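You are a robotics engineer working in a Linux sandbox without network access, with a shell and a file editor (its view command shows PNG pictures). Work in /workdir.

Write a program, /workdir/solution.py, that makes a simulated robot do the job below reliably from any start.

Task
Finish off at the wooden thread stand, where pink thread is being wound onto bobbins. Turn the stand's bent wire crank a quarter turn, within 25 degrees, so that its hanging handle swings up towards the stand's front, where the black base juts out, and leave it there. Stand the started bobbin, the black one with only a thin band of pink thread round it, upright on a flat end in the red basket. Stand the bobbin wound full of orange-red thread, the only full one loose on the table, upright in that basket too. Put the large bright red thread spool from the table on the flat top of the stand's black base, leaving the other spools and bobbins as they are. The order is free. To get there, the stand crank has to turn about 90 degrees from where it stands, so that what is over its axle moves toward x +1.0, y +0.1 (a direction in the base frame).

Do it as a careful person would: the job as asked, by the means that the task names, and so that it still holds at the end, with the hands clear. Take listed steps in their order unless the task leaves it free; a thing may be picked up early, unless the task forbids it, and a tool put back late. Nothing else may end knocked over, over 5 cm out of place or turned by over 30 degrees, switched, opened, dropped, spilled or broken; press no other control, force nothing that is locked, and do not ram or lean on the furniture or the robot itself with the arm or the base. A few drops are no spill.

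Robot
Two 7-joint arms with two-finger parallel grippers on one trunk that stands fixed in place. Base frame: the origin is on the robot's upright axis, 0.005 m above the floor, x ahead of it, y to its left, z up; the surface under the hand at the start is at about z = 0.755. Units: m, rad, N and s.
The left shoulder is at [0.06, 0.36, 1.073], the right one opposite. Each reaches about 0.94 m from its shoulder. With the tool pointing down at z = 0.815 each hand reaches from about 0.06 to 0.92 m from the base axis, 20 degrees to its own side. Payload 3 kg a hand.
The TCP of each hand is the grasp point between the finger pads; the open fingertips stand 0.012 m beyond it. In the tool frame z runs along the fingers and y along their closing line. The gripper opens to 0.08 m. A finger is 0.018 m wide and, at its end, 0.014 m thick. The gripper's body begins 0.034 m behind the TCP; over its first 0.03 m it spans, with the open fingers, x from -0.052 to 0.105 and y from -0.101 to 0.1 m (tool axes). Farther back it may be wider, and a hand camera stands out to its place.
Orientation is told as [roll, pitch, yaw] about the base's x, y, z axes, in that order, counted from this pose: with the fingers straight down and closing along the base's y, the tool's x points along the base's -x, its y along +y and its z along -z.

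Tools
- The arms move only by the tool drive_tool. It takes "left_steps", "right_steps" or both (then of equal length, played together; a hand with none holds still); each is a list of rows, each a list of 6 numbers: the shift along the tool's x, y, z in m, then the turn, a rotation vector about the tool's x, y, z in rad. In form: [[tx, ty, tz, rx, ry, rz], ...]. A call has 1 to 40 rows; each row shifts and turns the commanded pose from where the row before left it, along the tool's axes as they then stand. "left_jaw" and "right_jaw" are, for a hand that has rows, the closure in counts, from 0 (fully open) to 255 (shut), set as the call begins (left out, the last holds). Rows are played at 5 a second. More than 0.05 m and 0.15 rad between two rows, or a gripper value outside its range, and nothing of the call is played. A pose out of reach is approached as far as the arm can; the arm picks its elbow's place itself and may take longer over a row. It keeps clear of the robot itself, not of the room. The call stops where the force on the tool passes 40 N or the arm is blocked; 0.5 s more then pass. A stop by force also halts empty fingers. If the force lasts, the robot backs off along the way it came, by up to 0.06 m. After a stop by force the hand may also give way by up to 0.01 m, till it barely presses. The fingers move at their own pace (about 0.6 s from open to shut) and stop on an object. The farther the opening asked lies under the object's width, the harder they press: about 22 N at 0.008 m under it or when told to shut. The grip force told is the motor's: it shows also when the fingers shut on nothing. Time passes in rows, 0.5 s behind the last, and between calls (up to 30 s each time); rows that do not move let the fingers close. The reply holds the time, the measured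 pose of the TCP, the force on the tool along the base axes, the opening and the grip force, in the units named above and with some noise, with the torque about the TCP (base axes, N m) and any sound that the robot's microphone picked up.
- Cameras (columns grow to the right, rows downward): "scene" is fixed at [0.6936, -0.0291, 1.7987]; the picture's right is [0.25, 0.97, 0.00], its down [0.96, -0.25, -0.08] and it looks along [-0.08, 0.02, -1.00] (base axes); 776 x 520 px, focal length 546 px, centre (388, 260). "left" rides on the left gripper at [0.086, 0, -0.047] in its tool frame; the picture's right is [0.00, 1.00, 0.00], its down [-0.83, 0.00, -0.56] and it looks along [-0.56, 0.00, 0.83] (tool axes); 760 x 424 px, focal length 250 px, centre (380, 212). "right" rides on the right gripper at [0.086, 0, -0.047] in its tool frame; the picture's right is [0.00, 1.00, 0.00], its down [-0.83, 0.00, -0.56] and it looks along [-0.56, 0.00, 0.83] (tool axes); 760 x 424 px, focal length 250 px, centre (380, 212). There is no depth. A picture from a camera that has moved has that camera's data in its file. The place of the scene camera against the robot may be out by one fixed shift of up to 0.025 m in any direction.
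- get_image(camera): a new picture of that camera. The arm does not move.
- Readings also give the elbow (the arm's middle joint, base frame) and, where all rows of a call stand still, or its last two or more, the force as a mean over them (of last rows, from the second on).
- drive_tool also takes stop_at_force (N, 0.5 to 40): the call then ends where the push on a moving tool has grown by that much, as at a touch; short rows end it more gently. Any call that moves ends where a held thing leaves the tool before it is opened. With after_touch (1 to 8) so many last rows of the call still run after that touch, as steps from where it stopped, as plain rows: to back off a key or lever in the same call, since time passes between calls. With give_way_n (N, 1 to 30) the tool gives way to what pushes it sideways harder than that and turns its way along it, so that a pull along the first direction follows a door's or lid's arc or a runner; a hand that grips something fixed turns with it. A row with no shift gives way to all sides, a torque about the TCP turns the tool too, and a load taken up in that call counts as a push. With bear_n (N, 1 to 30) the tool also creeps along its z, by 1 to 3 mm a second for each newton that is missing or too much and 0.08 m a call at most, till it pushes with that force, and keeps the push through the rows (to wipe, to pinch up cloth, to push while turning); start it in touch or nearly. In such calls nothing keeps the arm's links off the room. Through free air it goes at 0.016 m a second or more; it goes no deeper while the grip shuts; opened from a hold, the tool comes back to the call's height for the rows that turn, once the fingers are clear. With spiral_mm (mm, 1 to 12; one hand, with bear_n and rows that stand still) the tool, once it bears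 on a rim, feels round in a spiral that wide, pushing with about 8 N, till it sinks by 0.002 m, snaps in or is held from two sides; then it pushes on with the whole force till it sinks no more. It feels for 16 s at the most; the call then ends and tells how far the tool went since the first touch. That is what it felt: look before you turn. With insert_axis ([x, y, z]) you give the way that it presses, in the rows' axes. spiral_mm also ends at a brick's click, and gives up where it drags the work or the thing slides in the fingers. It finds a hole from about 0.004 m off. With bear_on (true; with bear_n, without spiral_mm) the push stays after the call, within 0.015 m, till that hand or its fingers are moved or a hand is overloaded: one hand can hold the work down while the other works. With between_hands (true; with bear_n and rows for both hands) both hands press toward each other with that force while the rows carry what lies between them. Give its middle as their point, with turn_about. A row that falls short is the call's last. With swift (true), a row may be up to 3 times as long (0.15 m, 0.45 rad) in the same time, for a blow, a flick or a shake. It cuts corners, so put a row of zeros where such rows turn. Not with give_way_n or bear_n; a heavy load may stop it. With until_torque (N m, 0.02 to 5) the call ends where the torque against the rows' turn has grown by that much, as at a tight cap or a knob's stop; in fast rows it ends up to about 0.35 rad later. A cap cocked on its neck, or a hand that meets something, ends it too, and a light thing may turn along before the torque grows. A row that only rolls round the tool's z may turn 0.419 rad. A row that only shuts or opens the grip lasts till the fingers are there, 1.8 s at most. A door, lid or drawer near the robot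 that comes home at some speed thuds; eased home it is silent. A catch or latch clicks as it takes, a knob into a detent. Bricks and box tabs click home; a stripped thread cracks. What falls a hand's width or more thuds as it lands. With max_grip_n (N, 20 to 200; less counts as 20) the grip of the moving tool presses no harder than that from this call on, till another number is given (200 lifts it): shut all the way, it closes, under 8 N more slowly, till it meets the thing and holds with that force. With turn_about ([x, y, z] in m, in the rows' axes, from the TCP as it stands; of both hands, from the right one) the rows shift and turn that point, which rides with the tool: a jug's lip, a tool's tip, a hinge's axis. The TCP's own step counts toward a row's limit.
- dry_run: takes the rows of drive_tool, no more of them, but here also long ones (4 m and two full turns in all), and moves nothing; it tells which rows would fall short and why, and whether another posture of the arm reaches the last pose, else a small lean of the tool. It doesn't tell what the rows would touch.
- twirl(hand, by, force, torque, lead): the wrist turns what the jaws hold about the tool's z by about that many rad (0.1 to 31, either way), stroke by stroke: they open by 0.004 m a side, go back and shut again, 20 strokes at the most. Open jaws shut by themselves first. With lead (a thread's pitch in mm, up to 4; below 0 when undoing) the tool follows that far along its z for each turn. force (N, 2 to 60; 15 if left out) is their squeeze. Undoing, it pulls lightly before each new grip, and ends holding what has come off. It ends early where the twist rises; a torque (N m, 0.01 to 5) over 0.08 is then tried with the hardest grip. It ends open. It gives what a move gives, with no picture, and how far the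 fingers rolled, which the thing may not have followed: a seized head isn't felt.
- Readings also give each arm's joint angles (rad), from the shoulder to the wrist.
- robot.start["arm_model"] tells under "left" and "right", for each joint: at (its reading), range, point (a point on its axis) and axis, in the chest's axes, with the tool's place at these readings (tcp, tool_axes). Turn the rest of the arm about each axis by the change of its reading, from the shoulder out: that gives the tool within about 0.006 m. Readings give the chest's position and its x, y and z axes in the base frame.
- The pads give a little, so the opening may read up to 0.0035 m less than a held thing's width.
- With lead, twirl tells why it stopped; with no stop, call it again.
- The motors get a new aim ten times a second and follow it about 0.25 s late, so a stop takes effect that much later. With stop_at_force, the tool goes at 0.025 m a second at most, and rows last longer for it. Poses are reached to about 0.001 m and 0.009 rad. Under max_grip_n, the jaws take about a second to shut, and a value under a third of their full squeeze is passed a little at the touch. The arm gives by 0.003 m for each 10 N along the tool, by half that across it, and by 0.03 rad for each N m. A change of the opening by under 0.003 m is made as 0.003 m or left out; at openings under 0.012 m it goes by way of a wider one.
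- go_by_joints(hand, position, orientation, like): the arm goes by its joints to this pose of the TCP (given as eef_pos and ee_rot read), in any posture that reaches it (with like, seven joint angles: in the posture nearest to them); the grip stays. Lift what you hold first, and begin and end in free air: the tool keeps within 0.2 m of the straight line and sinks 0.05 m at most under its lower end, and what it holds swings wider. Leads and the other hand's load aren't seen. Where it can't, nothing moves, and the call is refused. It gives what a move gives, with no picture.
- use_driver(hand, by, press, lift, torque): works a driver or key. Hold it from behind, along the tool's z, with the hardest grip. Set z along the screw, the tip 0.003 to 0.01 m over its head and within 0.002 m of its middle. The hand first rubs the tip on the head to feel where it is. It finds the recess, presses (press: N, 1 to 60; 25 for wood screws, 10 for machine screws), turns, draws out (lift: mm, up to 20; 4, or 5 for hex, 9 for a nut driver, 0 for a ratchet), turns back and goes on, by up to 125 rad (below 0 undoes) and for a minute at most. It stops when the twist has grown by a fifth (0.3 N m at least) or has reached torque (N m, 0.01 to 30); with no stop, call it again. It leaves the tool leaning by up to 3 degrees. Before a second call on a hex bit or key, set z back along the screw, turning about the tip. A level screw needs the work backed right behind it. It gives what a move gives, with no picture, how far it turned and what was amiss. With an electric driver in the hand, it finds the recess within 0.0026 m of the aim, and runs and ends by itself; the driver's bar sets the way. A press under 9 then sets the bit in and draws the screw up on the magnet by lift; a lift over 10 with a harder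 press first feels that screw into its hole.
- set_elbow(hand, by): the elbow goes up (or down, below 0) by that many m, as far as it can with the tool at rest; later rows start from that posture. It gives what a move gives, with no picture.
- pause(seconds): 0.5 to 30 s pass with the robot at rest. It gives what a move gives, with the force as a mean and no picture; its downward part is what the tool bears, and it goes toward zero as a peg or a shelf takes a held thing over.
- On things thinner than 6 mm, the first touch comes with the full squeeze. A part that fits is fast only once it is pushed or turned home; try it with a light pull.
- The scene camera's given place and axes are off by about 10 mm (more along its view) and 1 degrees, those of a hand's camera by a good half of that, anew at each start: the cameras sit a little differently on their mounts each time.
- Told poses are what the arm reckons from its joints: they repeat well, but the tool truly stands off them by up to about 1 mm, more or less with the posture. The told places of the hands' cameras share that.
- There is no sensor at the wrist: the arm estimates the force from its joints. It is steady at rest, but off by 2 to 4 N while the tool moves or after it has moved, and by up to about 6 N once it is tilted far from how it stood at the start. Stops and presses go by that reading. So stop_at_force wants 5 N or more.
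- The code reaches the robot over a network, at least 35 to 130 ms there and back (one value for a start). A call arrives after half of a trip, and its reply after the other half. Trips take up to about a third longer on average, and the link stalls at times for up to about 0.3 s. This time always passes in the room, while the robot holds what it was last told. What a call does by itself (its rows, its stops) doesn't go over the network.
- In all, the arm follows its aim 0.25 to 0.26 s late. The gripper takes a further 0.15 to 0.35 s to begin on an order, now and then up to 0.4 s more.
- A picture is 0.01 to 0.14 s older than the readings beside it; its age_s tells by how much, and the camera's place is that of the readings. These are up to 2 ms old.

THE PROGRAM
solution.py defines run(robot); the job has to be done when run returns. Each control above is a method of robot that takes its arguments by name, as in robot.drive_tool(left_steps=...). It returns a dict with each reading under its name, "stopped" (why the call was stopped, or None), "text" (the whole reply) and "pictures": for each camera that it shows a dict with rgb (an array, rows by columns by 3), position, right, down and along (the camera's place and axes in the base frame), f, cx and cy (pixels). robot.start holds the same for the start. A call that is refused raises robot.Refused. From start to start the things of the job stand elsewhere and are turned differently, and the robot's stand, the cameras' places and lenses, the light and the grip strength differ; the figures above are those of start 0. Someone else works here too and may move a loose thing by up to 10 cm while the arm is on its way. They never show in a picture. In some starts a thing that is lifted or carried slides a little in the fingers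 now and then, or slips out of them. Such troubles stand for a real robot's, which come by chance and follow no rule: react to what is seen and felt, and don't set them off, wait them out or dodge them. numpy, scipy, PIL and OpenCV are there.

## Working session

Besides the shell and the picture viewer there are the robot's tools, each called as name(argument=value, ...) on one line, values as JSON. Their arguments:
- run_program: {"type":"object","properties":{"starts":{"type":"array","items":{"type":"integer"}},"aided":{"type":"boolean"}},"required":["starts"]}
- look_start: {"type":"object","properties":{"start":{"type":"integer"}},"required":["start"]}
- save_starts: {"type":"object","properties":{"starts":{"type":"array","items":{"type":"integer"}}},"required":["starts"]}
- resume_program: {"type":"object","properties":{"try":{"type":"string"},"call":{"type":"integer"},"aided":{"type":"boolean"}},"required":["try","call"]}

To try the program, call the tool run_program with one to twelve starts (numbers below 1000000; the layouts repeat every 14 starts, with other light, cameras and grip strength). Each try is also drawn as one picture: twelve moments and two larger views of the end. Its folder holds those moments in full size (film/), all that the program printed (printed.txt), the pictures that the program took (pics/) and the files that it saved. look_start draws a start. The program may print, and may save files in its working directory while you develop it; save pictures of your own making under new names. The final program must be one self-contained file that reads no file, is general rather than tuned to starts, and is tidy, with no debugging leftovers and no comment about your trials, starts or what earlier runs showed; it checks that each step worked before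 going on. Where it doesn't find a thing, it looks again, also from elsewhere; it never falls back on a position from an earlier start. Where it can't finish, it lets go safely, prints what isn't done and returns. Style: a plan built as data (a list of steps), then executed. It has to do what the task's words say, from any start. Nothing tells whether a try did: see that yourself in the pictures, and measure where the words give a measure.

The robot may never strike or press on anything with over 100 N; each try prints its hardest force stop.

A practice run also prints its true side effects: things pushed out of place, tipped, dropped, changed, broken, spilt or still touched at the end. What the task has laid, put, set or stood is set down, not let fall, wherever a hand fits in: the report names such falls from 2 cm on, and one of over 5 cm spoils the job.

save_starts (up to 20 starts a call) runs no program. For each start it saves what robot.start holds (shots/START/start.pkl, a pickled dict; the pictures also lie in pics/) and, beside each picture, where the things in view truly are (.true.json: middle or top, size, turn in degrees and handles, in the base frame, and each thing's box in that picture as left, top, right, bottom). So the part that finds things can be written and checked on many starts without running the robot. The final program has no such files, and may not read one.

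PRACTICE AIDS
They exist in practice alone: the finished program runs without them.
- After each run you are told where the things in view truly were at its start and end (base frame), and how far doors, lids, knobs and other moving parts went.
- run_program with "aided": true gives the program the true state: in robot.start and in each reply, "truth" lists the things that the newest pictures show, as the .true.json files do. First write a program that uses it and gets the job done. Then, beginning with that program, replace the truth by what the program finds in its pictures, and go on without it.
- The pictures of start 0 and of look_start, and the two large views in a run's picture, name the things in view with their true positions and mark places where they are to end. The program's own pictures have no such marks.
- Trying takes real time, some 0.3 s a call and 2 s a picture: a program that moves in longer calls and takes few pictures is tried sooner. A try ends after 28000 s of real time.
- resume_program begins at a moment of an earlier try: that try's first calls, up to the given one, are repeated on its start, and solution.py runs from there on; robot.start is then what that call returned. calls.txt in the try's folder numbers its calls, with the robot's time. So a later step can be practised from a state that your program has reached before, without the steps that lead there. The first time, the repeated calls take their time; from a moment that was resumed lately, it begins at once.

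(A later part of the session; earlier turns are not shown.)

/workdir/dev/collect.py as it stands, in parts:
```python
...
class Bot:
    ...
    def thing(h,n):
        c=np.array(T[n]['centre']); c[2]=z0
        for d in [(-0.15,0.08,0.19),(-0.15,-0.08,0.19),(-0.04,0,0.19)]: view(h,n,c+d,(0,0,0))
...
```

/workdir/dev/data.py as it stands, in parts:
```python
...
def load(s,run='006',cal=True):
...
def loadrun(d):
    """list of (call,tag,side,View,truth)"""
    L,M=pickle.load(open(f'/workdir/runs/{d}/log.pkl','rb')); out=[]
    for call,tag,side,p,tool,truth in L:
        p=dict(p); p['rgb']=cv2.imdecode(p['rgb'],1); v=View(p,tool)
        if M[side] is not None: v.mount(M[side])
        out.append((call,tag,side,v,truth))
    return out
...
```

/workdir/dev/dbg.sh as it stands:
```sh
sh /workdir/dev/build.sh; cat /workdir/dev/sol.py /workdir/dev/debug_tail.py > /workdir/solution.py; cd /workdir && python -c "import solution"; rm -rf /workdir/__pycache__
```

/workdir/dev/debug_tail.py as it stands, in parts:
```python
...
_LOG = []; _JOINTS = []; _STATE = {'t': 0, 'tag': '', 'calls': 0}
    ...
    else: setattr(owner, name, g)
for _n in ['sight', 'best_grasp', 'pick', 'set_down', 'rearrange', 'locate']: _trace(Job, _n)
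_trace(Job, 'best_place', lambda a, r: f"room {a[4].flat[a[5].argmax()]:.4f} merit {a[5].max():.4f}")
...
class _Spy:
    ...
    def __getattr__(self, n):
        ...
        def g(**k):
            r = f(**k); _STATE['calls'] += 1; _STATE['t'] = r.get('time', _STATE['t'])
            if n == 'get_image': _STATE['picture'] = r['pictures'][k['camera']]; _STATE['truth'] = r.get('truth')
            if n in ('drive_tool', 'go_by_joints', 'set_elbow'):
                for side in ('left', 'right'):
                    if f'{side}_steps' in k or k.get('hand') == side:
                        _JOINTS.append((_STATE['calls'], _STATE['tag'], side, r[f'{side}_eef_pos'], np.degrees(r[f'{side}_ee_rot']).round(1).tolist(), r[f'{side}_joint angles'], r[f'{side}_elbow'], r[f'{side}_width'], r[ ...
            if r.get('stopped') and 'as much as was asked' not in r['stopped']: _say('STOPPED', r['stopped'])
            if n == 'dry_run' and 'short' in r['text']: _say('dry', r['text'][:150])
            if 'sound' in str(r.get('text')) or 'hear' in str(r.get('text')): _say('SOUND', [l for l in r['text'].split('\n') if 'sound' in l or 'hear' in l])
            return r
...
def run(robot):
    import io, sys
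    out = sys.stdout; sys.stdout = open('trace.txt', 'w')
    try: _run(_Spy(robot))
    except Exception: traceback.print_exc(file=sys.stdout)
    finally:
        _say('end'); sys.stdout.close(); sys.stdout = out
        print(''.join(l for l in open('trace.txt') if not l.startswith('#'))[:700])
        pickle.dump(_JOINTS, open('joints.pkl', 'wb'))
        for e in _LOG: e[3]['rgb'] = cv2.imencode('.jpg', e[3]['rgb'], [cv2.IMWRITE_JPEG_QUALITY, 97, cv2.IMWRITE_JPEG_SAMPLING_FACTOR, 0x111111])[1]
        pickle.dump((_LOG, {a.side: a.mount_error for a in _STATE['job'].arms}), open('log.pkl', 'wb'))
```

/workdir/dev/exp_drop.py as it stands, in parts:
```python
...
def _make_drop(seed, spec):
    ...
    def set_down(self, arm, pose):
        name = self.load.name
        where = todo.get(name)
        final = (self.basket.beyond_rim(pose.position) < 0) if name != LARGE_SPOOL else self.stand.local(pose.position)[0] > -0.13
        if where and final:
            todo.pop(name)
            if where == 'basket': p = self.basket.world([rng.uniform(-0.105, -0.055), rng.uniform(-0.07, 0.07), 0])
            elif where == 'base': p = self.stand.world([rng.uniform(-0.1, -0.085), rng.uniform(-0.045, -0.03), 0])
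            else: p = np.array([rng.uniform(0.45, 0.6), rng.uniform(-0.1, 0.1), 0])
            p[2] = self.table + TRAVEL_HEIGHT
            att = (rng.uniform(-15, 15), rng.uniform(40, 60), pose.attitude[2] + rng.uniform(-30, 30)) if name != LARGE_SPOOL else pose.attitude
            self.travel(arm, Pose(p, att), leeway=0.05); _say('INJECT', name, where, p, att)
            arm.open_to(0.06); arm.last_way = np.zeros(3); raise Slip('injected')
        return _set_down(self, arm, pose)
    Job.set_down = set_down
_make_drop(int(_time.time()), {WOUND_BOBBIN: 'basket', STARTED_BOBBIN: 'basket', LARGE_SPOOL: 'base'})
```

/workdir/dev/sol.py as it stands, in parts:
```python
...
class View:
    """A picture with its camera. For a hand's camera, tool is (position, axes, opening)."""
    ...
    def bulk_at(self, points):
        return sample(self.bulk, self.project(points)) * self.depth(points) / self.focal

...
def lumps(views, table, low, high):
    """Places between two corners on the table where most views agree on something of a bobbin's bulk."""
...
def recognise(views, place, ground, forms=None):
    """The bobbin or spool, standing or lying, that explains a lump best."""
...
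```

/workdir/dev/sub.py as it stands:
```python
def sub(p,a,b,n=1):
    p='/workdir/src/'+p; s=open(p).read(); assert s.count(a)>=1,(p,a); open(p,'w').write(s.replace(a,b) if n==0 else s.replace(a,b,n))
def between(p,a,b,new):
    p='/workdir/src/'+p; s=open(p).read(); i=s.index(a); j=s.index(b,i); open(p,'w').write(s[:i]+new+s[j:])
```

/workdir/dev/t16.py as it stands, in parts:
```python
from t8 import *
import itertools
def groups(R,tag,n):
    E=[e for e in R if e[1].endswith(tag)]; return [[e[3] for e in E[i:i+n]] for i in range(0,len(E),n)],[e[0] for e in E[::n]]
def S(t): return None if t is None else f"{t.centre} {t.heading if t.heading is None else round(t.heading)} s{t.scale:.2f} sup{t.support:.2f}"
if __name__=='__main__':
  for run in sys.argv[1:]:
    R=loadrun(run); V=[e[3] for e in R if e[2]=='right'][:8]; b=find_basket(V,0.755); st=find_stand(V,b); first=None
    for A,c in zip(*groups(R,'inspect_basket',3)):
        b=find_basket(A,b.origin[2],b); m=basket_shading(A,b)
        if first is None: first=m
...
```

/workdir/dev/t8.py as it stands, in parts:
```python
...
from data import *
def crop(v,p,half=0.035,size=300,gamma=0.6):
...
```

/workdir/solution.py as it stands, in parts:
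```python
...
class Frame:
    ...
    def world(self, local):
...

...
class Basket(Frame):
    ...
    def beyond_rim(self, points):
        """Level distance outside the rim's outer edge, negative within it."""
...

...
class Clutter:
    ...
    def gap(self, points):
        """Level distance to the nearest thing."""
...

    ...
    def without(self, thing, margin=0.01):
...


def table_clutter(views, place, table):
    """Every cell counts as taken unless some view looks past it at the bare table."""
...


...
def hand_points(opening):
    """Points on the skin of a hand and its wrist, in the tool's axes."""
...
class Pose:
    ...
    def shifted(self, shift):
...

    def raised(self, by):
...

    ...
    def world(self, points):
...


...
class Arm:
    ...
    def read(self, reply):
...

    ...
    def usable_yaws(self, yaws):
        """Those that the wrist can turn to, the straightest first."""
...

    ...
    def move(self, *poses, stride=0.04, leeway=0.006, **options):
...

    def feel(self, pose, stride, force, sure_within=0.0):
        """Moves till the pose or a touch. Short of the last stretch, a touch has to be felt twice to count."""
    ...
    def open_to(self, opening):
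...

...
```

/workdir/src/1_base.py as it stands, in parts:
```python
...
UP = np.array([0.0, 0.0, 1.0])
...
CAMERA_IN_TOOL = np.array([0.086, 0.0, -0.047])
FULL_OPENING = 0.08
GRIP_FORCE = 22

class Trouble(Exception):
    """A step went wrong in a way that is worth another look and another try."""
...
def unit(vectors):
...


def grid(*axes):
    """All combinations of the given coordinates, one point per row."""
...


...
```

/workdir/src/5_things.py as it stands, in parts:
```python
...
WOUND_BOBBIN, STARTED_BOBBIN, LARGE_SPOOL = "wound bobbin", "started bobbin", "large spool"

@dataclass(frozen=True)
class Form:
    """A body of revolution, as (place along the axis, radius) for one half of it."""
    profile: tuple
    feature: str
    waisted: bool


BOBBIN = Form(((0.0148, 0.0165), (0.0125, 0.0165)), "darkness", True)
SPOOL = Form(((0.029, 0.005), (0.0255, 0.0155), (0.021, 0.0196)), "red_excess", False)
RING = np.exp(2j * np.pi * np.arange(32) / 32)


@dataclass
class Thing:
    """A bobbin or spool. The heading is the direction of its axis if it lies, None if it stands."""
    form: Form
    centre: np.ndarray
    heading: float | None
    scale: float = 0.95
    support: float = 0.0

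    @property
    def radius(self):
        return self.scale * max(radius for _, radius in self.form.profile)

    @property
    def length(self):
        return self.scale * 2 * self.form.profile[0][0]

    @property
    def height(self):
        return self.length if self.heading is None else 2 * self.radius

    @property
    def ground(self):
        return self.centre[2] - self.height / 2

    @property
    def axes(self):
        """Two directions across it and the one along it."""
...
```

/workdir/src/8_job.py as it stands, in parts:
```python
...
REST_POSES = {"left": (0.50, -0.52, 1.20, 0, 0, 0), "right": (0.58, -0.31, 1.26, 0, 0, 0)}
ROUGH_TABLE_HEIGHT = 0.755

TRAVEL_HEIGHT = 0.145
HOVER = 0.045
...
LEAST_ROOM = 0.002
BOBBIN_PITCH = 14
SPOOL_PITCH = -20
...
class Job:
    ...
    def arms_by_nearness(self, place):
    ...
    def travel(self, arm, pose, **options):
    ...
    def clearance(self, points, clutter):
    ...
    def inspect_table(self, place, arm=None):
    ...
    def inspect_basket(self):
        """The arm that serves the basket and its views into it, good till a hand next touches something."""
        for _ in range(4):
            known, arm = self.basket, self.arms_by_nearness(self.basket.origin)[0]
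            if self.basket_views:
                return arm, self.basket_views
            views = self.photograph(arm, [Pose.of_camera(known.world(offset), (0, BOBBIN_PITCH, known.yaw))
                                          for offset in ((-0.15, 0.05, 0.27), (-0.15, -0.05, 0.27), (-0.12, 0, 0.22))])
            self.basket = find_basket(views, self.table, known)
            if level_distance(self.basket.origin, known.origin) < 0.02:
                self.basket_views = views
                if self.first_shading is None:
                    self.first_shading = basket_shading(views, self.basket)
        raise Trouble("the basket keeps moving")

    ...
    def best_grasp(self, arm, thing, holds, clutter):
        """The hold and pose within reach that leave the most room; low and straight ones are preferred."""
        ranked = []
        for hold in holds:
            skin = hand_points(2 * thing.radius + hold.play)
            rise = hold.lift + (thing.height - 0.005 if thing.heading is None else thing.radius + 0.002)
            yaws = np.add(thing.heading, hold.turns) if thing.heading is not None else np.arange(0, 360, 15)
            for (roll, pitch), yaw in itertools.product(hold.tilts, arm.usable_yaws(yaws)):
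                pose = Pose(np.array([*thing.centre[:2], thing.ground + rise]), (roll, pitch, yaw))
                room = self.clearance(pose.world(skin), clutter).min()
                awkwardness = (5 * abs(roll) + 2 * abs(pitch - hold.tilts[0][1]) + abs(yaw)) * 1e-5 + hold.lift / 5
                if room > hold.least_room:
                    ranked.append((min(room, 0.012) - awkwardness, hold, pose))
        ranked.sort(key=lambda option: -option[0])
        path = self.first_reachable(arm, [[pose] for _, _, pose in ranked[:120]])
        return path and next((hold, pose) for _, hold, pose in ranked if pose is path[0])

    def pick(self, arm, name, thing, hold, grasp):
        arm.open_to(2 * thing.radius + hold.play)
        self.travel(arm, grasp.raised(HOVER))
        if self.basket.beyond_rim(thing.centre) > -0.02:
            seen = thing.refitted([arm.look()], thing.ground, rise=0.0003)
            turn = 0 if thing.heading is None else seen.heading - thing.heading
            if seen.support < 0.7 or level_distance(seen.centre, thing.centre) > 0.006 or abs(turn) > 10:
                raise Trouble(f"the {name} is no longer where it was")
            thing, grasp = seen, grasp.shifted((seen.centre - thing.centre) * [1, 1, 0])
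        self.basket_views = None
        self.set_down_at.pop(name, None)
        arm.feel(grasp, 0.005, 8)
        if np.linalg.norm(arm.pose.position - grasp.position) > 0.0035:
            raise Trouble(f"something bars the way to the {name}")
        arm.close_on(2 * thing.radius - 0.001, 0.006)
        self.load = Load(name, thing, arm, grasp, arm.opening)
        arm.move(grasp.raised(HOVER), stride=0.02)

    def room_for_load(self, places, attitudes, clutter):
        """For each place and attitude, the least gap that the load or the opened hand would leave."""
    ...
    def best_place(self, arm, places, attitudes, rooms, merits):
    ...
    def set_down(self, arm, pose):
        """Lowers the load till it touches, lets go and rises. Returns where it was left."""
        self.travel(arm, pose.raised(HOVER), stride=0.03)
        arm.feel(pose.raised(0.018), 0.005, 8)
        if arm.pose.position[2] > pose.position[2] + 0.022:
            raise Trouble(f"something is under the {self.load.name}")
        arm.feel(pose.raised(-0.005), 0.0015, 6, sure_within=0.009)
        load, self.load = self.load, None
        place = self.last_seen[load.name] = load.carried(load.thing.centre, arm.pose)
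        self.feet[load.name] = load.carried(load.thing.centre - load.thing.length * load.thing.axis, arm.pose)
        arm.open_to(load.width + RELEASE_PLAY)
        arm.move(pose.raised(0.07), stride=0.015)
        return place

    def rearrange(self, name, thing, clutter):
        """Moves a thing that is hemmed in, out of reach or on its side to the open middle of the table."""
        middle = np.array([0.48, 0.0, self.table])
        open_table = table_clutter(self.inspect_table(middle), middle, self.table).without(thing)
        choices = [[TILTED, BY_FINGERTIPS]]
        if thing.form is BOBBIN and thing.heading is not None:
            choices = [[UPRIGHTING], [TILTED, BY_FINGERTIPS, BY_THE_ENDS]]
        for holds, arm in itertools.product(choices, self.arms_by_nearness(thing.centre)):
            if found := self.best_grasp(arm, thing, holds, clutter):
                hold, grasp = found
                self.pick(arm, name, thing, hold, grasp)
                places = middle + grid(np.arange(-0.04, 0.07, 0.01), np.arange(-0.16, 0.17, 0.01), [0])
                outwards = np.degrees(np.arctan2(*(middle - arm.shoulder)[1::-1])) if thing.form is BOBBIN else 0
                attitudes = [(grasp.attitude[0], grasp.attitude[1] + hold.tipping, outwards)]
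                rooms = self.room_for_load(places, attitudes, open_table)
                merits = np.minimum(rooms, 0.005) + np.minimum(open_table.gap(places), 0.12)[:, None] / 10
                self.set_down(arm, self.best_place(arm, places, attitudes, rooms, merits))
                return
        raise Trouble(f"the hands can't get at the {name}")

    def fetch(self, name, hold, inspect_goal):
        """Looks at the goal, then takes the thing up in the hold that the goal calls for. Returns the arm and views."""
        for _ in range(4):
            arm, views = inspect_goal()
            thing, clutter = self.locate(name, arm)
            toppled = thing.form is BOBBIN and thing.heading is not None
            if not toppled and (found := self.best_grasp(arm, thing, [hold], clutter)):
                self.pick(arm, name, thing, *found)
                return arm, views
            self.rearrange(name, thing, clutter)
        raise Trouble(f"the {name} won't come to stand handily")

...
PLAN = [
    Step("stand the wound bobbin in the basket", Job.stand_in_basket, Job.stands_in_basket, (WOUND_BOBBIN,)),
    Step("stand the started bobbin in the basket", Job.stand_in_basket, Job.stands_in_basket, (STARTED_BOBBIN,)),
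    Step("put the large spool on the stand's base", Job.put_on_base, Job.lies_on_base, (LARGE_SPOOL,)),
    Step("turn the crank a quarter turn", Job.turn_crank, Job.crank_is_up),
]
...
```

```bash
cd /workdir/dev && python - <<'E'
from sub import *
between('8_job.py','@dataclass(frozen=True)\nclass Hold','@dataclass\nclass Load','''@dataclass(frozen=True)
class Hold:
    """A way to take a thing.

    The hand has one of the tilts (roll, pitch), and one of the turns from a lying thing's heading. The depth is
    a share of the full one, the play is how much wider than the thing the fingers open, and the tipping is the
    change of pitch before setting it down.
    """
    tilts: tuple
    turns: tuple = (0, 180)
    depth: float = 1.0
    play: float = 0.016
    least_room: float = LEAST_ROOM
    tipping: float = 0.0

    def opening(self, thing):
        return 2 * thing.radius + self.play if self.depth else 0.0

    def poses(self, thing, arm):
        standing = thing.heading is None
        rise = thing.height / 2 + FINGERTIP - self.depth * (0.017 if standing else thing.radius + 0.01)
        yaws = arm.usable_yaws(np.arange(0, 360, 15) if standing else np.add(thing.heading, self.turns))
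        return [Pose(thing.centre + rise * UP, (*tilt, yaw)) for tilt in self.tilts for yaw in yaws]

    def awkwardness(self, pose):
        roll, pitch, yaw = np.abs(np.subtract(pose.attitude, (*self.tilts[0], 0)))
        return (5 * roll + 2 * pitch + yaw) * 1e-5 + (1 - self.depth) * 0.005


ANY_TILT = tuple(itertools.product((0, -8, 8, -16, 16, -24, 24), (14, 0, 30, 45, -20)))
FOR_BASKET = Hold(((0, BOBBIN_PITCH),))
FOR_BASE = Hold(((0, SPOOL_PITCH),))
UPRIGHTING = Hold(((0, 50),), turns=(0,), tipping=-77)
TILTED = Hold(ANY_TILT)
BY_FINGERTIPS = Hold(ANY_TILT, depth=0.75, play=0.009, least_room=0.0)
BY_THE_ENDS = Hold(ANY_TILT, turns=(90, 270), depth=0.42, play=0.006, least_room=0.0)
ON_TOP = Hold(tuple(itertools.product((0, -8, 8), (0, 8, 16))), turns=tuple(range(0, 360, 45)), depth=0.0)


''')
sub('1_base.py','FULL_OPENING = 0.08\n','FINGERTIP = 0.012\nFULL_OPENING = 0.08\n')
between('8_job.py','''        ranked = []
        for hold in holds:''','''        ranked.sort(key=lambda option''','''        ranked = []
        for hold in holds:
            skin = hand_points(hold.opening(thing))
            for pose in hold.poses(thing, arm):
                room = self.clearance(pose.world(skin), clutter).min()
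                if room > hold.least_room:
                    ranked.append((min(room, 0.012) - hold.awkwardness(pose), hold, pose))
''')
sub('8_job.py','arm.open_to(2 * thing.radius + hold.play)','arm.open_to(hold.opening(thing))')
between('8_job.py','    def rearrange','    def fetch','''    def coax(self, arm, name, thing, pose):
        """Draws a cornered thing a little towards open ground, with the shut fingertips on its top."""
        goal = self.basket.world([-0.06, 0, 0]) if self.basket.beyond_rim(thing.centre) < -0.02 else OPEN_MIDDLE
        arm.open_to(0.0)
        self.travel(arm, pose.raised(0.012))
        self.basket_views = None
        self.set_down_at.pop(name, None)
        arm.feel(pose.raised(-0.004), 0.0015, 6, sure_within=0.007)
        pressed = arm.pose.raised(-0.001)
        arm.move(pressed, pressed.shifted(0.03 * unit((goal - thing.centre) * [1, 1, 0])), stride=0.004)
        self.rise(arm)

    def park(self, arm, hold, open_table):
        """Sets the load down in the open middle of the table, where both hands can take it in any hold."""
        places = grid(np.arange(-0.04, 0.05, 0.01), np.arange(-0.12, 0.13, 0.01), [self.table]) + OPEN_MIDDLE
        roll, pitch, _ = self.load.grasp.attitude
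        outwards = np.degrees(np.arctan2(*(OPEN_MIDDLE - arm.shoulder)[1::-1]))
        attitudes = [(roll, pitch + hold.tipping, outwards if self.load.thing.form is BOBBIN else 0)]
        rooms = self.room_for_load(places, attitudes, open_table)
        merits = np.minimum(rooms, 0.005) + np.minimum(open_table.gap(places), 0.12)[:, None] / 10
        self.set_down(arm, self.best_place(arm, places, attitudes, rooms, merits))

    def rearrange(self, name, thing, clutter):
        """Brings a thing that is hemmed in, out of reach or on its side one step nearer to being handy."""
        choices = [[TILTED, BY_FINGERTIPS], [ON_TOP]]
        if thing.toppled:
            choices = [[UPRIGHTING], [TILTED, BY_FINGERTIPS, BY_THE_ENDS], [ON_TOP]]
        for holds, arm in itertools.product(choices, self.arms_by_nearness(thing.centre)):
            hold, pose = self.best_grasp(arm, thing, holds, clutter)
            if hold is ON_TOP:
                return self.coax(arm, name, thing, pose)
            if hold:
                open_table = table_clutter(self.inspect_table(OPEN_MIDDLE, arm), OPEN_MIDDLE, self.table)
                self.pick(arm, name, thing, hold, pose)
                return self.park(arm, hold, open_table.without(thing))
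        raise Trouble(f"the hands can't get at the {name}")

''')
sub('8_job.py','''        return path and next((hold, pose) for _, hold, pose in ranked if pose is path[0])
''','''        return next(((hold, pose) for _, hold, pose in ranked if path and pose is path[0]), (None, None))
''')
between('8_job.py','''            toppled = thing.form is BOBBIN''','''                return arm, views''','''            _, grasp = self.best_grasp(arm, thing, [] if thing.toppled else [hold], clutter)
            if grasp:
                self.pick(arm, name, thing, hold, grasp)
''')
sub('8_job.py','''        for _ in range(4):
            arm, views = inspect_goal()''','''        for _ in range(5):
            arm, views = inspect_goal()''')
sub('5_things.py','''    @property
    def ground(self):''','''    @property
    def toppled(self):
        return self.form is BOBBIN and self.heading is not None

    @property
    def ground(self):''')
sub('8_job.py','ROUGH_TABLE_HEIGHT = 0.755\n','ROUGH_TABLE_HEIGHT = 0.755\nOPEN_MIDDLE = np.array([0.51, 0.0, 0.0])\n')
sub('8_job.py','TRAVEL_HEIGHT = 0.145','TRAVEL_HEIGHT = 0.135')
sub('8_job.py','''        self.travel(arm, pose.raised(HOVER), stride=0.03)
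        arm.feel(pose.raised(0.018)''','''        self.travel(arm, pose.raised(0.036), stride=0.03)
        arm.feel(pose.raised(0.018)''')
E
sed -i "s/'set_down', 'rearrange', 'locate'/'set_down', 'coax', 'locate'/" debug_tail.py
python - <<'E'
p='/workdir/dev/debug_tail.py'; s=open(p).read()
s=s.replace("        for e in _LOG: e[3]['rgb']","        del _LOG[230:]\n        for e in _LOG: e[3]['rgb']")
s=s.replace("            if r.get('stopped') and","            if _STATE['calls'] > 700: raise RuntimeError('too long')\n            if r.get('stopped') and")
open(p,'w').write(s)
p='/workdir/dev/exp_drop.py'; s=open(p).read()
s=s.replace("[rng.uniform(-0.105, -0.055), rng.uniform(-0.07, 0.07), 0]","[rng.uniform(-0.112, -0.095), rng.choice([-1, 1]) * rng.uniform(0.06, 0.08), 0]")
s=s.replace(", LARGE_SPOOL: 'base'}",", LARGE_SPOOL: 'table'}")
s+="del PLAN[2:]\n"
open('/workdir/dev/exp_corner.py','w').write(s)
E
sh dbg.sh && cat exp_corner.py >> ../solution.py; cat > tr.sh <<'E'
grep -v -E "   name|sight|find_basket|feel|  fit|close_on|added_bobb|seek_at|pick |calibrate|SOUND|best_place" /workdir/runs/$1/trace.txt | sed -E 's/T\([BS],\[[^]]*\],[^)]*\) \(/(/; s/np.float64//g; s/ +/ /g' | cut -c1-170
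E
```

```text
(no output)
```

run_program(starts=[2,3], aided=true)

```text
start 2: the program ran to its end; ended at 444 s after 292 calls; force stops 0; side effects: wound bobbin tipped; picture: runs/016_start2/film.png
truly, at the start (base frame, m): stand crank middle [0.854, -0.011, 0.965], turned to 0.0 degrees (shut 0.0, open 360.0); started bobbin middle [0.458, 0.058, 0.779], turned -36.0 degrees; red basket top [0.716, -0.183, 0.768], turned -94.0 degrees; wound bobbin middle [0.444, -0.031, 0.779], turned -57.0 degrees; large thread spool middle [0.443, 0.158, 0.784], turned -90.0 degrees; thread stand base top [0.778, 0.062, 0.843], turned -90.0 degrees; filament tape roll middle [0.547, -0.465, 0.825], turned 119.0 degrees; empty bobbin middle [0.654, 0.217, 0.779], turned -29.0 degrees; open carton middle [0.643, -0.422, 0.811], turned -95.0 degrees; empty bobbin middle [0.613, 0.259, 0.779], turned -52.0 degrees; empty bobbin middle [0.647, 0.251, 0.779], turned -51.0 degrees; wound bobbin middle [0.723, -0.262, 0.783], turned -12.0 degrees; right lid clip middle [0.592, 0.4, 0.859], turned to 0.0 degrees (shut 0.0, open 95.0); gold line spool middle [0.714, -0.449, 0.814], turned -90.0 degrees; red basket middle [0.716, -0.183, 0.807], turned -94.0 degrees; empty bobbin middle [0.636, 0.286, 0.779], turned -76.0 degrees
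truly, at the end (base frame, m): stand crank middle [0.854, -0.011, 0.965], turned to 0.0 degrees (shut 0.0, open 360.0); started bobbin middle [0.624, -0.178, 0.783], turned -65.0 degrees; red basket top [0.729, -0.189, 0.768], turned -96.0 degrees; wound bobbin middle [0.668, -0.188, 0.783], turned -132.0 degrees; large thread spool middle [0.443, 0.158, 0.784], turned -90.0 degrees; thread stand base top [0.778, 0.062, 0.843], turned -90.0 degrees; front lid clip middle [0.496, 0.466, 0.859], turned to 0.0 degrees (shut 0.0, open 95.0); clip lid middle [0.591, 0.467, 0.868], turned -90.0 degrees; left lid clip middle [0.591, 0.533, 0.859], turned to 0.0 degrees (shut 0.0, open 95.0); right lid clip middle [0.592, 0.4, 0.859], turned to 0.0 degrees (shut 0.0, open 95.0); yellow lure middle [0.775, 0.432, 0.908], turned -131.0 degrees; clear box middle [0.591, 0.467, 0.817], turned -90.0 degrees; squat reel box lid middle [0.767, 0.581, 0.893], turned to -0.0 degrees (shut 0.0, open 120.0); short silver lure middle [0.528, 0.481, 0.777], turned -10.0 degrees; treble hook middle [0.533, 0.446, 0.779], turned 176.0 degrees; treble hook middle [0.538, 0.429, 0.779], turned -173.0 degrees
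truly, parts that move: stand crank turns from 0 (shut) to 360 (open) degrees: 0 at the start, 0 to 0 on the way, 0 at the end; right lid clip turns from 0 (shut) to 95 (open) degrees: 0 at the start, 0 to 0 on the way, 0 at the end; supply spool turns from 0 (shut) to 360 (open) degrees: 0 at the start, 0 to 0 on the way, 0 at the end; front lid clip turns from 0 (shut) to 95 (open) degrees: 0 at the start, 0 to 0 on the way, 0 at the end; back lid clip turns from 0 (shut) to 95 (open) degrees: 0 at the start, 0 to 0 on the way, 0 at the end; tall reel box lid turns from 0 (shut) to 120 (open) degrees: -0 at the start, -0 to -0 on the way, -0 at the end; left lid clip turns from 0 (shut) to 95 (open) degrees: 0 at the start, 0 to 0 on the way, 0 at the end; squat reel box lid turns from 0 (shut) to 120 (open) degrees: -0 at the start, -0 to -0 on the way, -0 at the end
While trying to stand the wound bobbin in the basket: injected.
While trying to stand the wound bobbin in the basket: the wound bobbin won't come to stand handily.
While trying to stand the started bobbin in the basket: injected.
While trying to stand the started bobbin in the basket: something bars the way to the started bobbin.

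start 3: the program ran to its end; ended at 430 s after 286 calls; force stops 0; side effects: started bobbin tipped; picture: runs/016_start3/film.png
truly, at the start (base frame, m): stand crank middle [0.924, -0.081, 0.952], turned to 0.0 degrees (shut 0.0, open 360.0); started bobbin middle [0.53, -0.014, 0.766], turned -129.0 degrees; red basket top [0.769, -0.237, 0.755], turned -100.0 degrees; wound bobbin middle [0.446, -0.053, 0.766], turned 19.0 degrees; large thread spool middle [0.533, 0.131, 0.772], turned -96.0 degrees; thread stand base top [0.856, 0.0, 0.83], turned -96.0 degrees; right lid clip middle [0.707, 0.356, 0.846], turned to 0.0 degrees (shut 0.0, open 95.0); empty bobbin middle [0.713, 0.213, 0.766], turned -58.0 degrees; empty bobbin middle [0.738, 0.238, 0.766], turned -82.0 degrees; empty bobbin middle [0.746, 0.202, 0.766], turned -57.0 degrees; empty bobbin middle [0.749, 0.167, 0.766], turned -35.0 degrees; empty bobbin middle [0.733, 0.272, 0.766], turned -45.0 degrees; clip lid middle [0.713, 0.422, 0.855], turned -96.0 degrees; empty bobbin middle [0.774, 0.228, 0.766], turned -36.0 degrees; empty bobbin middle [0.767, 0.262, 0.766], turned -71.0 degrees; front lid clip middle [0.619, 0.431, 0.846], turned to 0.0 degrees (shut 0.0, open 95.0)
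truly, at the end (base frame, m): stand crank middle [0.924, -0.081, 0.952], turned to 0.0 degrees (shut 0.0, open 360.0); started bobbin middle [0.697, -0.218, 0.77], turned 43.0 degrees; red basket top [0.769, -0.236, 0.755], turned -100.0 degrees; wound bobbin middle [0.721, -0.251, 0.77], turned -75.0 degrees; large thread spool middle [0.533, 0.131, 0.772], turned -96.0 degrees; thread stand base top [0.856, 0.0, 0.83], turned -96.0 degrees; front lid clip middle [0.619, 0.431, 0.846], turned to 0.0 degrees (shut 0.0, open 95.0); clip lid middle [0.713, 0.422, 0.855], turned -96.0 degrees; left lid clip middle [0.72, 0.488, 0.846], turned to 0.0 degrees (shut 0.0, open 95.0); right lid clip middle [0.707, 0.356, 0.846], turned to 0.0 degrees (shut 0.0, open 95.0)
truly, parts that move: stand crank turns from 0 (shut) to 360 (open) degrees: 0 at the start, 0 to 0 on the way, 0 at the end; right lid clip turns from 0 (shut) to 95 (open) degrees: 0 at the start, 0 to 0 on the way, 0 at the end; front lid clip turns from 0 (shut) to 95 (open) degrees: 0 at the start, 0 to 0 on the way, 0 at the end; left lid clip turns from 0 (shut) to 95 (open) degrees: 0 at the start, 0 to 0 on the way, 0 at the end; back lid clip turns from 0 (shut) to 95 (open) degrees: 0 at the start, 0 to 0 on the way, 0 at the end; supply spool turns from 0 (shut) to 360 (open) degrees: 0 at the start, 0 to 0 on the way, 0 at the end
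While trying to stand the wound bobbin in the basket: the wound bobbin is no longer where it was.
While trying to stand the wound bobbin in the basket: injected.
While trying to stand the started bobbin in the basket: injected.
```

```bash
cd /workdir && sh dev/tr.sh 016_start2 | grep -v "None,None" | tail -n +4; echo; sh dev/tr.sh 016_start3 | grep -v "None,None" | tail -n +2;  grep -B6 "no longer" runs/016_start3/trace.txt | grep -E "fit|locate" | cut -c1-200
```

```text
#56 t78 INJECT wound bobbin basket [ 0.6108 -0.244 0.9012] (0.38051211367132787, 58.48664710450193, (-9.4208907459929))
While trying to stand the wound bobbin in the basket: injected.
#68 t90 locate wound bobbin right -> (T(B,[ 0.6015 -0.2301 0.7845],127,s0.931,sup0.66),.) 
#70 t96 best_grasp right (ON_TOP) -> (ON_TOP,P([ 0.6015 -0.2301 0.8119],[-8. 8. -8.1])) 
#75 t109 coax right wound bobbin T(B,[ 0.6015 -0.2301 0.7845],127,s0.931,sup0.66) P([ 0.6015 -0.2301 0.8119],[-8. 8. -8.1]) -> None 
#82 t115 locate wound bobbin right -> (T(B,[ 0.6274 -0.2399 0.7847],307,s0.953,sup1.00),.) 
#84 t120 best_grasp right (ON_TOP) -> (ON_TOP,P([ 0.6274 -0.2399 0.8124],[-8. 0. -7.8])) 
#89 t134 coax right wound bobbin T(B,[ 0.6274 -0.2399 0.7847],307,s0.953,sup1.00) P([ 0.6274 -0.2399 0.8124],[-8. 0. -7.8]) -> None 
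#96 t140 locate wound bobbin right -> (T(B,[ 0.6289 -0.2321 0.7846],308,s0.951,sup0.99),.) 
#98 t145 best_grasp right (ON_TOP) -> (ON_TOP,P([ 0.6289 -0.2321 0.8123],[-8. 0. -7.])) 
#103 t159 coax right wound bobbin T(B,[ 0.6289 -0.2321 0.7846],308,s0.951,sup0.99) P([ 0.6289 -0.2321 0.8123],[-8. 0. -7.]) -> None 
#110 t165 locate wound bobbin right -> (T(B,[ 0.6332 -0.2187 0.7845],129,s0.953,sup1.00),.) 
#112 t170 best_grasp right (TILTED,BY_FINGERTIPS,BY_THE_ENDS) -> (BY_THE_ENDS,P([ 0.6332 -0.2187 0.8014],[ 0. 45. 39.2])) 
#122 t187 dry right hand would fall short: row 4 (row 4: the arm is stretched; short by 0.012 m and 0.0 rad; no clear posture reaches the last pose from here; it do
#131 t202 set_down right P([ 0.47 -0.04 0.7988],[ 0. 45. 38.7]) -> [ 0.4703 -0.0402 0.7805] 
#144 t219 locate wound bobbin right -> (T(B,[ 0.4704 -0.04 0.781 ],130,s0.949,sup1.00),.) 
#145 t219 best_grasp right (UPRIGHTING) -> (UPRIGHTING,P([ 0.4704 -0.04 0.783 ],[ 0. 50. 129.8])) 
#161 t253 set_down right P([ 0.4686 -0.1211 0.784 ],[ 0. -27. 38.7]) -> [ 0.4705 -0.1204 0.7849] 
While trying to stand the wound bobbin in the basket: the wound bobbin won't come to stand handily.
#174 t269 locate wound bobbin right -> (T(B,[ 0.4748 -0.1176 0.7791],None,s0.949,sup0.98),.) 
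#175 t269 best_grasp right (FOR_BASKET) -> (FOR_BASKET,P([ 0.4748 -0.1176 0.7881],[ 0. 14. -45.])) 
#189 t295 set_down right P([ 0.6691 -0.1878 0.7926],[ 0. 14. 22.2]) -> [ 0.6699 -0.1882 0.7832] 
#200 t308 locate started bobbin right -> (T(B,[0.4594 0.0583 0.779 ],None,s0.947,sup1.00),.) 
#201 t308 best_grasp right (FOR_BASKET) -> (FOR_BASKET,P([0.4594 0.0583 0.788 ],[ 0. 14. -45.])) 
#212 t327 INJECT started bobbin basket [ 0.6198 -0.2536 0.9012] (-10.356332319002261, 56.90297843853629, (-15.583986884388079))
While trying to stand the started bobbin in the basket: injected.
#224 t341 locate started bobbin right -> (T(B,[ 0.6248 -0.2352 0.7831],None,s0.939,sup0.98),.) 
#225 t341 best_grasp right (TILTED,BY_FINGERTIPS) -> (BY_FINGERTIPS,P([ 0.6248 -0.2352 0.7963],[-24. 0. -15.])) 
While trying to stand the started bobbin in the basket: something bars the way to the started bobbin.
#241 t367 locate started bobbin right -> (T(B,[ 0.6254 -0.2364 0.7831],None,s0.934,sup0.96),.) 
#242 t367 best_grasp right (TILTED,BY_FINGERTIPS) -> (BY_FINGERTIPS,P([ 0.6254 -0.2364 0.7962],[-16. 0. -15.])) 
#257 t396 set_down right P([ 0.47 -0.12 0.793],[-16. 0. 38.7]) -> [ 0.47 -0.1195 0.7791] 
#268 t409 locate started bobbin right -> (T(B,[ 0.4701 -0.121 0.779 ],None,s0.946,sup1.00),.) 
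#269 t409 best_grasp right (FOR_BASKET) -> (FOR_BASKET,P([ 0.4701 -0.121 0.788 ],[ 0. 14. -30.])) 
#284 t434 set_down right P([ 0.6258 -0.1777 0.7919],[ 0. 14. -5.9]) -> [ 0.626 -0.1773 0.7831] 
#292 t444 end

#45 t64 locate wound bobbin right -> (T(B,[ 0.4461 -0.0529 0.7661],None,s0.931,sup1.00),.) 
#46 t64 best_grasp right (FOR_BASKET) -> (FOR_BASKET,P([ 0.4461 -0.0529 0.7748],[ 0. 14. -90.])) 
While trying to stand the wound bobbin in the basket: the wound bobbin is no longer where it was.
#83 t116 locate wound bobbin right -> (T(B,[0.4878 0.0051 0.7661],None,s0.931,sup1.00),.) 
#84 t116 best_grasp right (FOR_BASKET) -> (FOR_BASKET,P([0.4878 0.0051 0.7749],[ 0. 14. 135.])) 
#94 t136 INJECT wound bobbin basket [ 0.6569 -0.287 0.8879] (0.38051211367132787, 58.48664710450193, (54.63300690792315))
While trying to stand the wound bobbin in the basket: injected.
#106 t149 locate wound bobbin right -> (T(B,[ 0.6756 -0.2886 0.7692],None,s0.916,sup0.79),.) 
#107 t149 best_grasp right (TILTED,BY_FINGERTIPS) -> (BY_FINGERTIPS,P([ 0.6756 -0.2886 0.782 ],[16. 0. 90.])) 
#122 t180 set_down right P([ 0.47 -0.12 0.7793],[16. 0. 38.7]) -> [ 0.4699 -0.1205 0.7672] 
#133 t192 locate wound bobbin right -> (T(B,[ 0.4681 -0.1191 0.7657],None,s0.931,sup1.00),.) 
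#134 t192 best_grasp right (FOR_BASKET) -> (FOR_BASKET,P([ 0.4681 -0.1191 0.7744],[ 0. 14. 0.])) 
#148 t215 set_down right P([ 0.7211 -0.2492 0.7788],[ 0. 14. 31.8]) -> [ 0.7218 -0.2494 0.7694] 
#159 t228 locate started bobbin right -> (T(B,[ 0.5303 -0.0143 0.766 ],None,s0.927,sup1.00),.) 
#160 t228 best_grasp right (FOR_BASKET) -> (FOR_BASKET,P([ 0.5303 -0.0143 0.7747],[ 0. 14. 0.])) 
#172 t248 INJECT started bobbin basket [ 0.6541 -0.2937 0.8879] (-10.356332319002261, 56.90297843853629, (-47.874311740086114))
While trying to stand the started bobbin in the basket: injected.
#185 t262 locate started bobbin right -> (T(B,[ 0.7171 -0.1461 0.7718],-9,s0.928,sup0.99),.) 
#187 t266 best_grasp right (ON_TOP) -> (ON_TOP,P([ 0.7171 -0.1461 0.7991],[ 8. 0. 81.1])) 
#192 t278 coax right started bobbin T(B,[ 0.7171 -0.1461 0.7718],-9,s0.928,sup0.99) P([ 0.7171 -0.1461 0.7991],[ 8. 0. 81.1]) -> None 
#199 t287 locate started bobbin right -> (T(B,[ 0.7147 -0.1653 0.7718],-10,s0.928,sup0.99),.) 
#201 t292 best_grasp right (TILTED,BY_FINGERTIPS,BY_THE_ENDS) -> (BY_FINGERTIPS,P([ 0.7147 -0.1653 0.7801],[-16. 0. 170.2])) 
#217 t326 set_down right P([ 0.47 -0.12 0.7766],[-16. 0. 38.7]) -> [ 0.4705 -0.121 0.7676] 
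#230 t342 locate started bobbin right -> (T(B,[ 0.4734 -0.1266 0.7677],219,s0.927,sup1.00),.) 
#233 t347 best_grasp left (UPRIGHTING) -> (UPRIGHTING,P([ 0.4734 -0.1266 0.7697],[ 0. 50. -140.9])) 
#249 t378 set_down left P([ 0.4687 -0.119 0.7705],[ 0. -27. -38.7]) -> [ 0.4701 -0.1204 0.7718] 
#262 t397 locate started bobbin right -> (T(B,[ 0.4702 -0.1197 0.7661],None,s0.927,sup1.00),.) 
#263 t397 best_grasp right (FOR_BASKET) -> (FOR_BASKET,P([ 0.4702 -0.1197 0.7748],[ 0. 14. 0.])) 
#278 t420 set_down right P([ 0.6979 -0.2176 0.7791],[ 0. 14. -38.2]) -> [ 0.6981 -0.2174 0.7698] 
#286 t430 end
#45 t64 locate wound bobbin right -> (T(B,[ 0.4461 -0.0529  0.7661],None,s0.931,sup1.00),.) 
#49 t69   fit /pick T(B,[ 0.4518 -0.0554  0.7661],None,s0.931,sup0.15)
```

```bash
cd /workdir/dev && cat > t20.py <<'E'
from t8 import *
R=loadrun('014_start2'); ims=[]
for c,tag,side,v,truth in R:
    if tag in('before','lying','after'):
        p=v.tool[0]; t=min((t for t in truth if 'bobbin' in t['name']),key=lambda t:np.linalg.norm(np.array(t['centre'])-p)); print(c,tag,t)
        ims.append(crop(v,t['centre'],0.026,380,0.7))
ims+=[ims[0]*0]*(-len(ims)%4)
cv2.imwrite('/workdir/dev/o.png',np.vstack([np.hstack(ims[i:i+4]) for i in range(0,len(ims),4)]))
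E
python t20.py | cut -c1-200; sed -n '/no longer/,/locate/p' ../runs/016_start3/trace.txt | cut -c1-200 | head -24
```

```text
41 before {'name': 'wound bobbin', 'centre': [0.439, -0.091, 0.779], 'size': [0.032, 0.032, 0.029], 'yaw': -57.0, 'tilt': 0, 'foot_top_z': [0.765, 0.794]}
43 before {'name': 'wound bobbin', 'centre': [0.439, -0.094, 0.779], 'size': [0.032, 0.032, 0.029], 'yaw': -57.0, 'tilt': 0, 'foot_top_z': [0.765, 0.794]}
72 lying {'name': 'wound bobbin', 'centre': [0.422, -0.1, 0.781], 'size': [0.032, 0.032, 0.029], 'yaw': -90.0, 'tilt': 90, 'foot_top_z': [0.763, 0.799]}
74 lying {'name': 'wound bobbin', 'centre': [0.422, -0.1, 0.781], 'size': [0.032, 0.032, 0.029], 'yaw': -90.0, 'tilt': 90, 'foot_top_z': [0.763, 0.799]}
103 after {'name': 'wound bobbin', 'centre': [0.42, -0.103, 0.779], 'size': [0.032, 0.032, 0.029], 'yaw': -40.0, 'tilt': 0, 'foot_top_z': [0.765, 0.794]}
107 after {'name': 'wound bobbin', 'centre': [0.42, -0.103, 0.779], 'size': [0.032, 0.032, 0.029], 'yaw': -40.0, 'tilt': 0, 'foot_top_z': [0.765, 0.794]}
145 before {'name': 'started bobbin', 'centre': [0.458, 0.058, 0.779], 'size': [0.032, 0.032, 0.029], 'yaw': -36.0, 'tilt': 0, 'foot_top_z': [0.765, 0.794]}
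147 before {'name': 'started bobbin', 'centre': [0.458, 0.058, 0.779], 'size': [0.032, 0.032, 0.029], 'yaw': -36.0, 'tilt': 0, 'foot_top_z': [0.765, 0.794]}
197 lying {'name': 'started bobbin', 'centre': [0.441, -0.001, 0.781], 'size': [0.032, 0.032, 0.029], 'yaw': -90.0, 'tilt': 90, 'foot_top_z': [0.762, 0.8]}
199 lying {'name': 'started bobbin', 'centre': [0.441, -0.001, 0.781], 'size': [0.032, 0.032, 0.029], 'yaw': -90.0, 'tilt': 90, 'foot_top_z': [0.762, 0.8]}
While trying to stand the wound bobbin in the basket: the wound bobbin is no longer where it was.
#55 t78    name T(B,[ 0.529  -0.0157  0.7682],52,s0.925,sup0.91) -0.0478 None
#55 t78    name T(S,[0.533 0.13  0.771],-5,s0.970,sup0.99) 0.6693 large spool
#55 t78    name T(B,[ 0.5303 -0.0146  0.7665],None,s0.925,sup1.00) 0.2625 started bobbin
#55 t78 sight [2] [ 0.4461 -0.0529  0.7661] 0.2000 -> {large spool:T(S,[0.533 0.13  0.771],-5,s0.970,sup0.99),started bobbin:T(B,[ 0.5303 -0.0146  0.7665],None,s0.925,sup1.00)} 
#55 t78 added_bobbins [3] Basket([ 0.768  -0.2362  0.7525],-10.1,0.934) a(2, 200, 200) -> () 
#55 t78 seek_at_goal wound bobbin right -> None 
#79 t108    name T(B,[0.4886 0.0041 0.7669],None,s0.934,sup1.00) 0.5651 wound bobbin
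#79 t108    name T(B,[ 0.5311 -0.0151  0.7675],None,s0.927,sup1.00) 0.1882 started bobbin
#79 t108    name T(S,[0.5335 0.1295 0.7728],-5,s0.954,sup1.00) 0.6646 large spool
#79 t108    name T(B,[0.8527 0.1469 0.7667],None,s0.917,sup0.98) -0.0135 None
#79 t108 sight [10] [0.55 0.  ] 0.4500 -> {wound bobbin:T(B,[0.4886 0.0041 0.7669],None,s0.934,sup1.00),started bobbin:T(B,[ 0.5311 -0.0151  0.7675],None,s0.927,sup1.00),large spool:T(S,[0.5335 0.1295
#83 t116    name T(B,[0.4878 0.0051 0.7661],None,s0.931,sup1.00) 0.5164 wound bobbin
#83 t116    name T(S,[0.5326 0.1304 0.7714],-5,s0.969,sup1.00) 0.6739 large spool
#83 t116    name T(B,[ 0.5304 -0.014   0.7662],None,s0.926,sup1.00) 0.2207 started bobbin
#83 t116 sight [2] [0.4886 0.0041 0.7669] 0.2000 -> {wound bobbin:T(B,[0.4878 0.0051 0.7661],None,s0.931,sup1.00),large spool:T(S,[0.5326 0.1304 0.7714],-5,s0.969,sup1.00),started bobbin:T(B,[ 0.5304 
#83 t116 locate wound bobbin right -> (T(B,[0.4878 0.0051 0.7661],None,s0.931,sup1.00),.) 
```

View /workdir/dev/o.png

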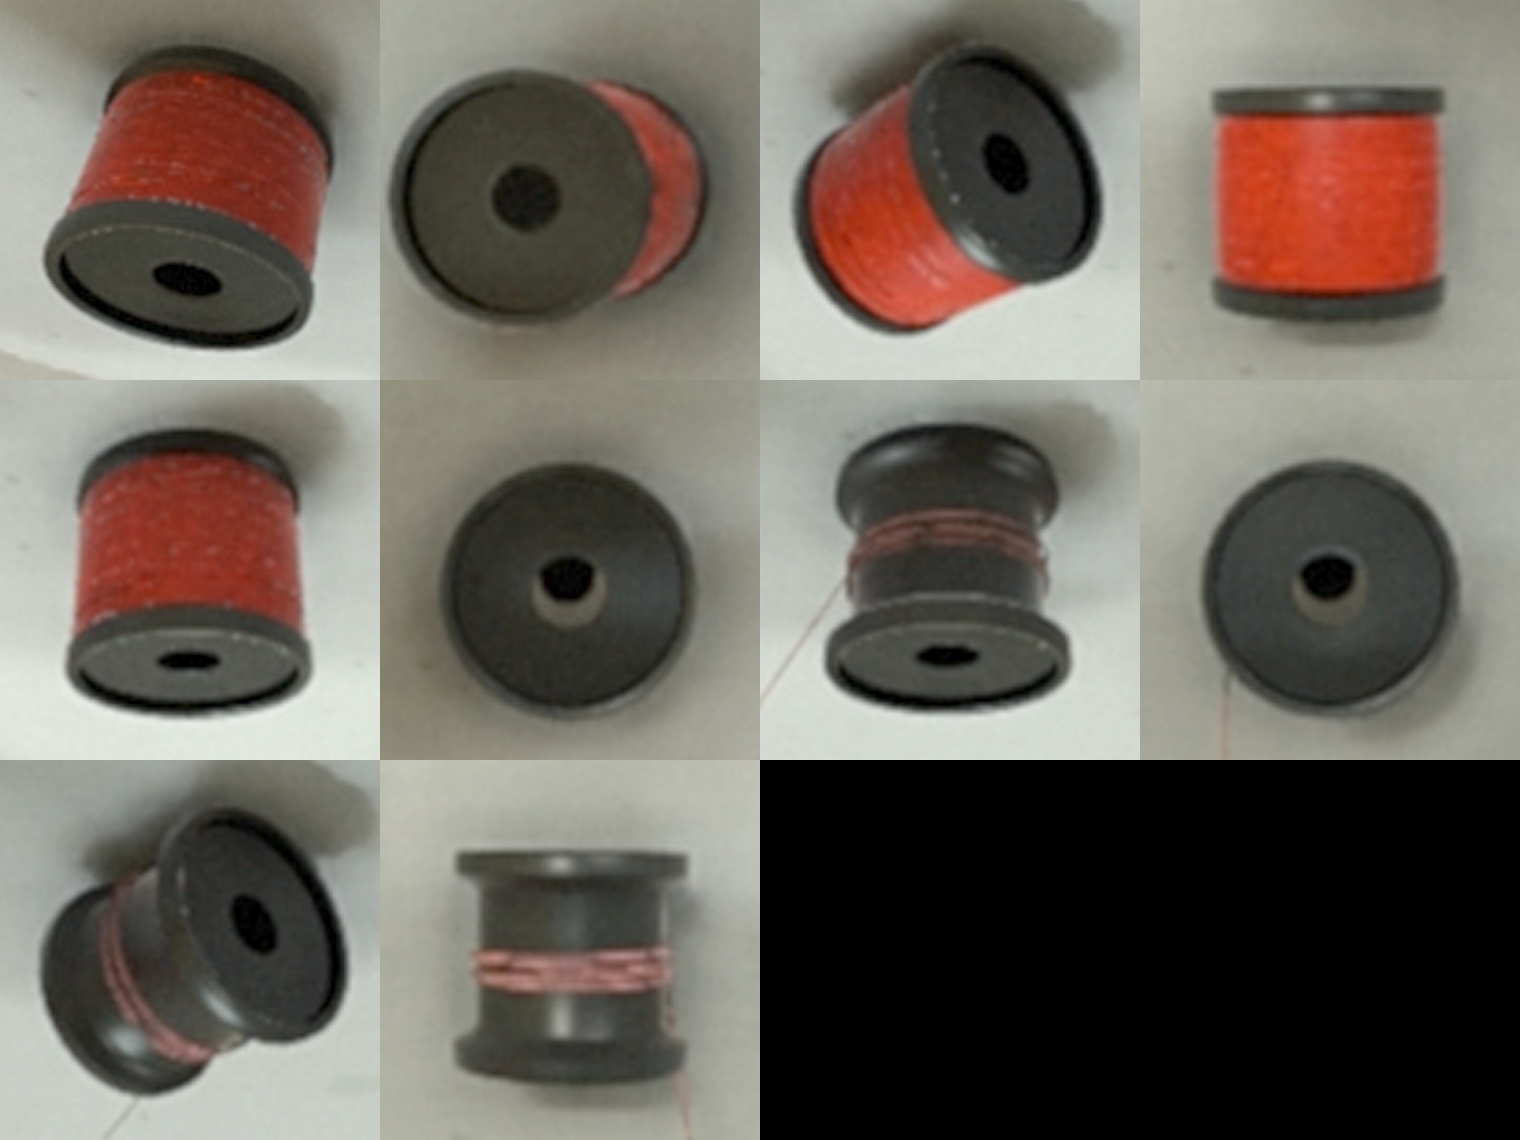

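```bash
cd /workdir/dev && cat > t21.py <<'E'
from t16 import *
run,a,b=sys.argv[1],int(sys.argv[2]),int(sys.argv[3]); P=np.array(eval(sys.argv[4])); table=P[2]-0.014
R=loadrun(run); vs=views(R,a,b); L=lumps(vs,table,P[:2]-0.08,P[:2]+0.08); print(L,[v.bulk_at(P[None]) for v in vs])
for l in L: print(S(recognise(vs,l,table)))
print([[t['centre'] for t in e[4] if t['name'] in('wound bobbin','started bobbin')][:2] for e in R if a<=e[0]<=b and e[4]])
ims=[]
for v in vs:
    v2=View.__new__(View); v2.__dict__.update(v.__dict__); v2.rgb=np.repeat((np.clip(v.darkness,0,1)*255).astype(np.uint8)[...,None],3,2); v2.rgb[v.bulk>0,2]=0; v2.rgb[v.clear==0,0]=0
    ims+=[crop(v,P,0.09,350,1),crop(v2,P,0.09,350,1)]
cv2.imwrite('/workdir/dev/o.png',np.hstack(ims))
E
python t21.py 016_start3 50 55 0.4878,0.0051,0.7661
```

```text
[[ 0.5368 -0.0059  0.7681]] [array([0.]), array([0.0158])]
[ 0.5307 -0.0139  0.7657] None s0.93 sup1.00
[[[0.53, -0.014, 0.766], [0.488, 0.005, 0.766]], [[0.53, -0.014, 0.766], [0.488, 0.005, 0.766]]]
```

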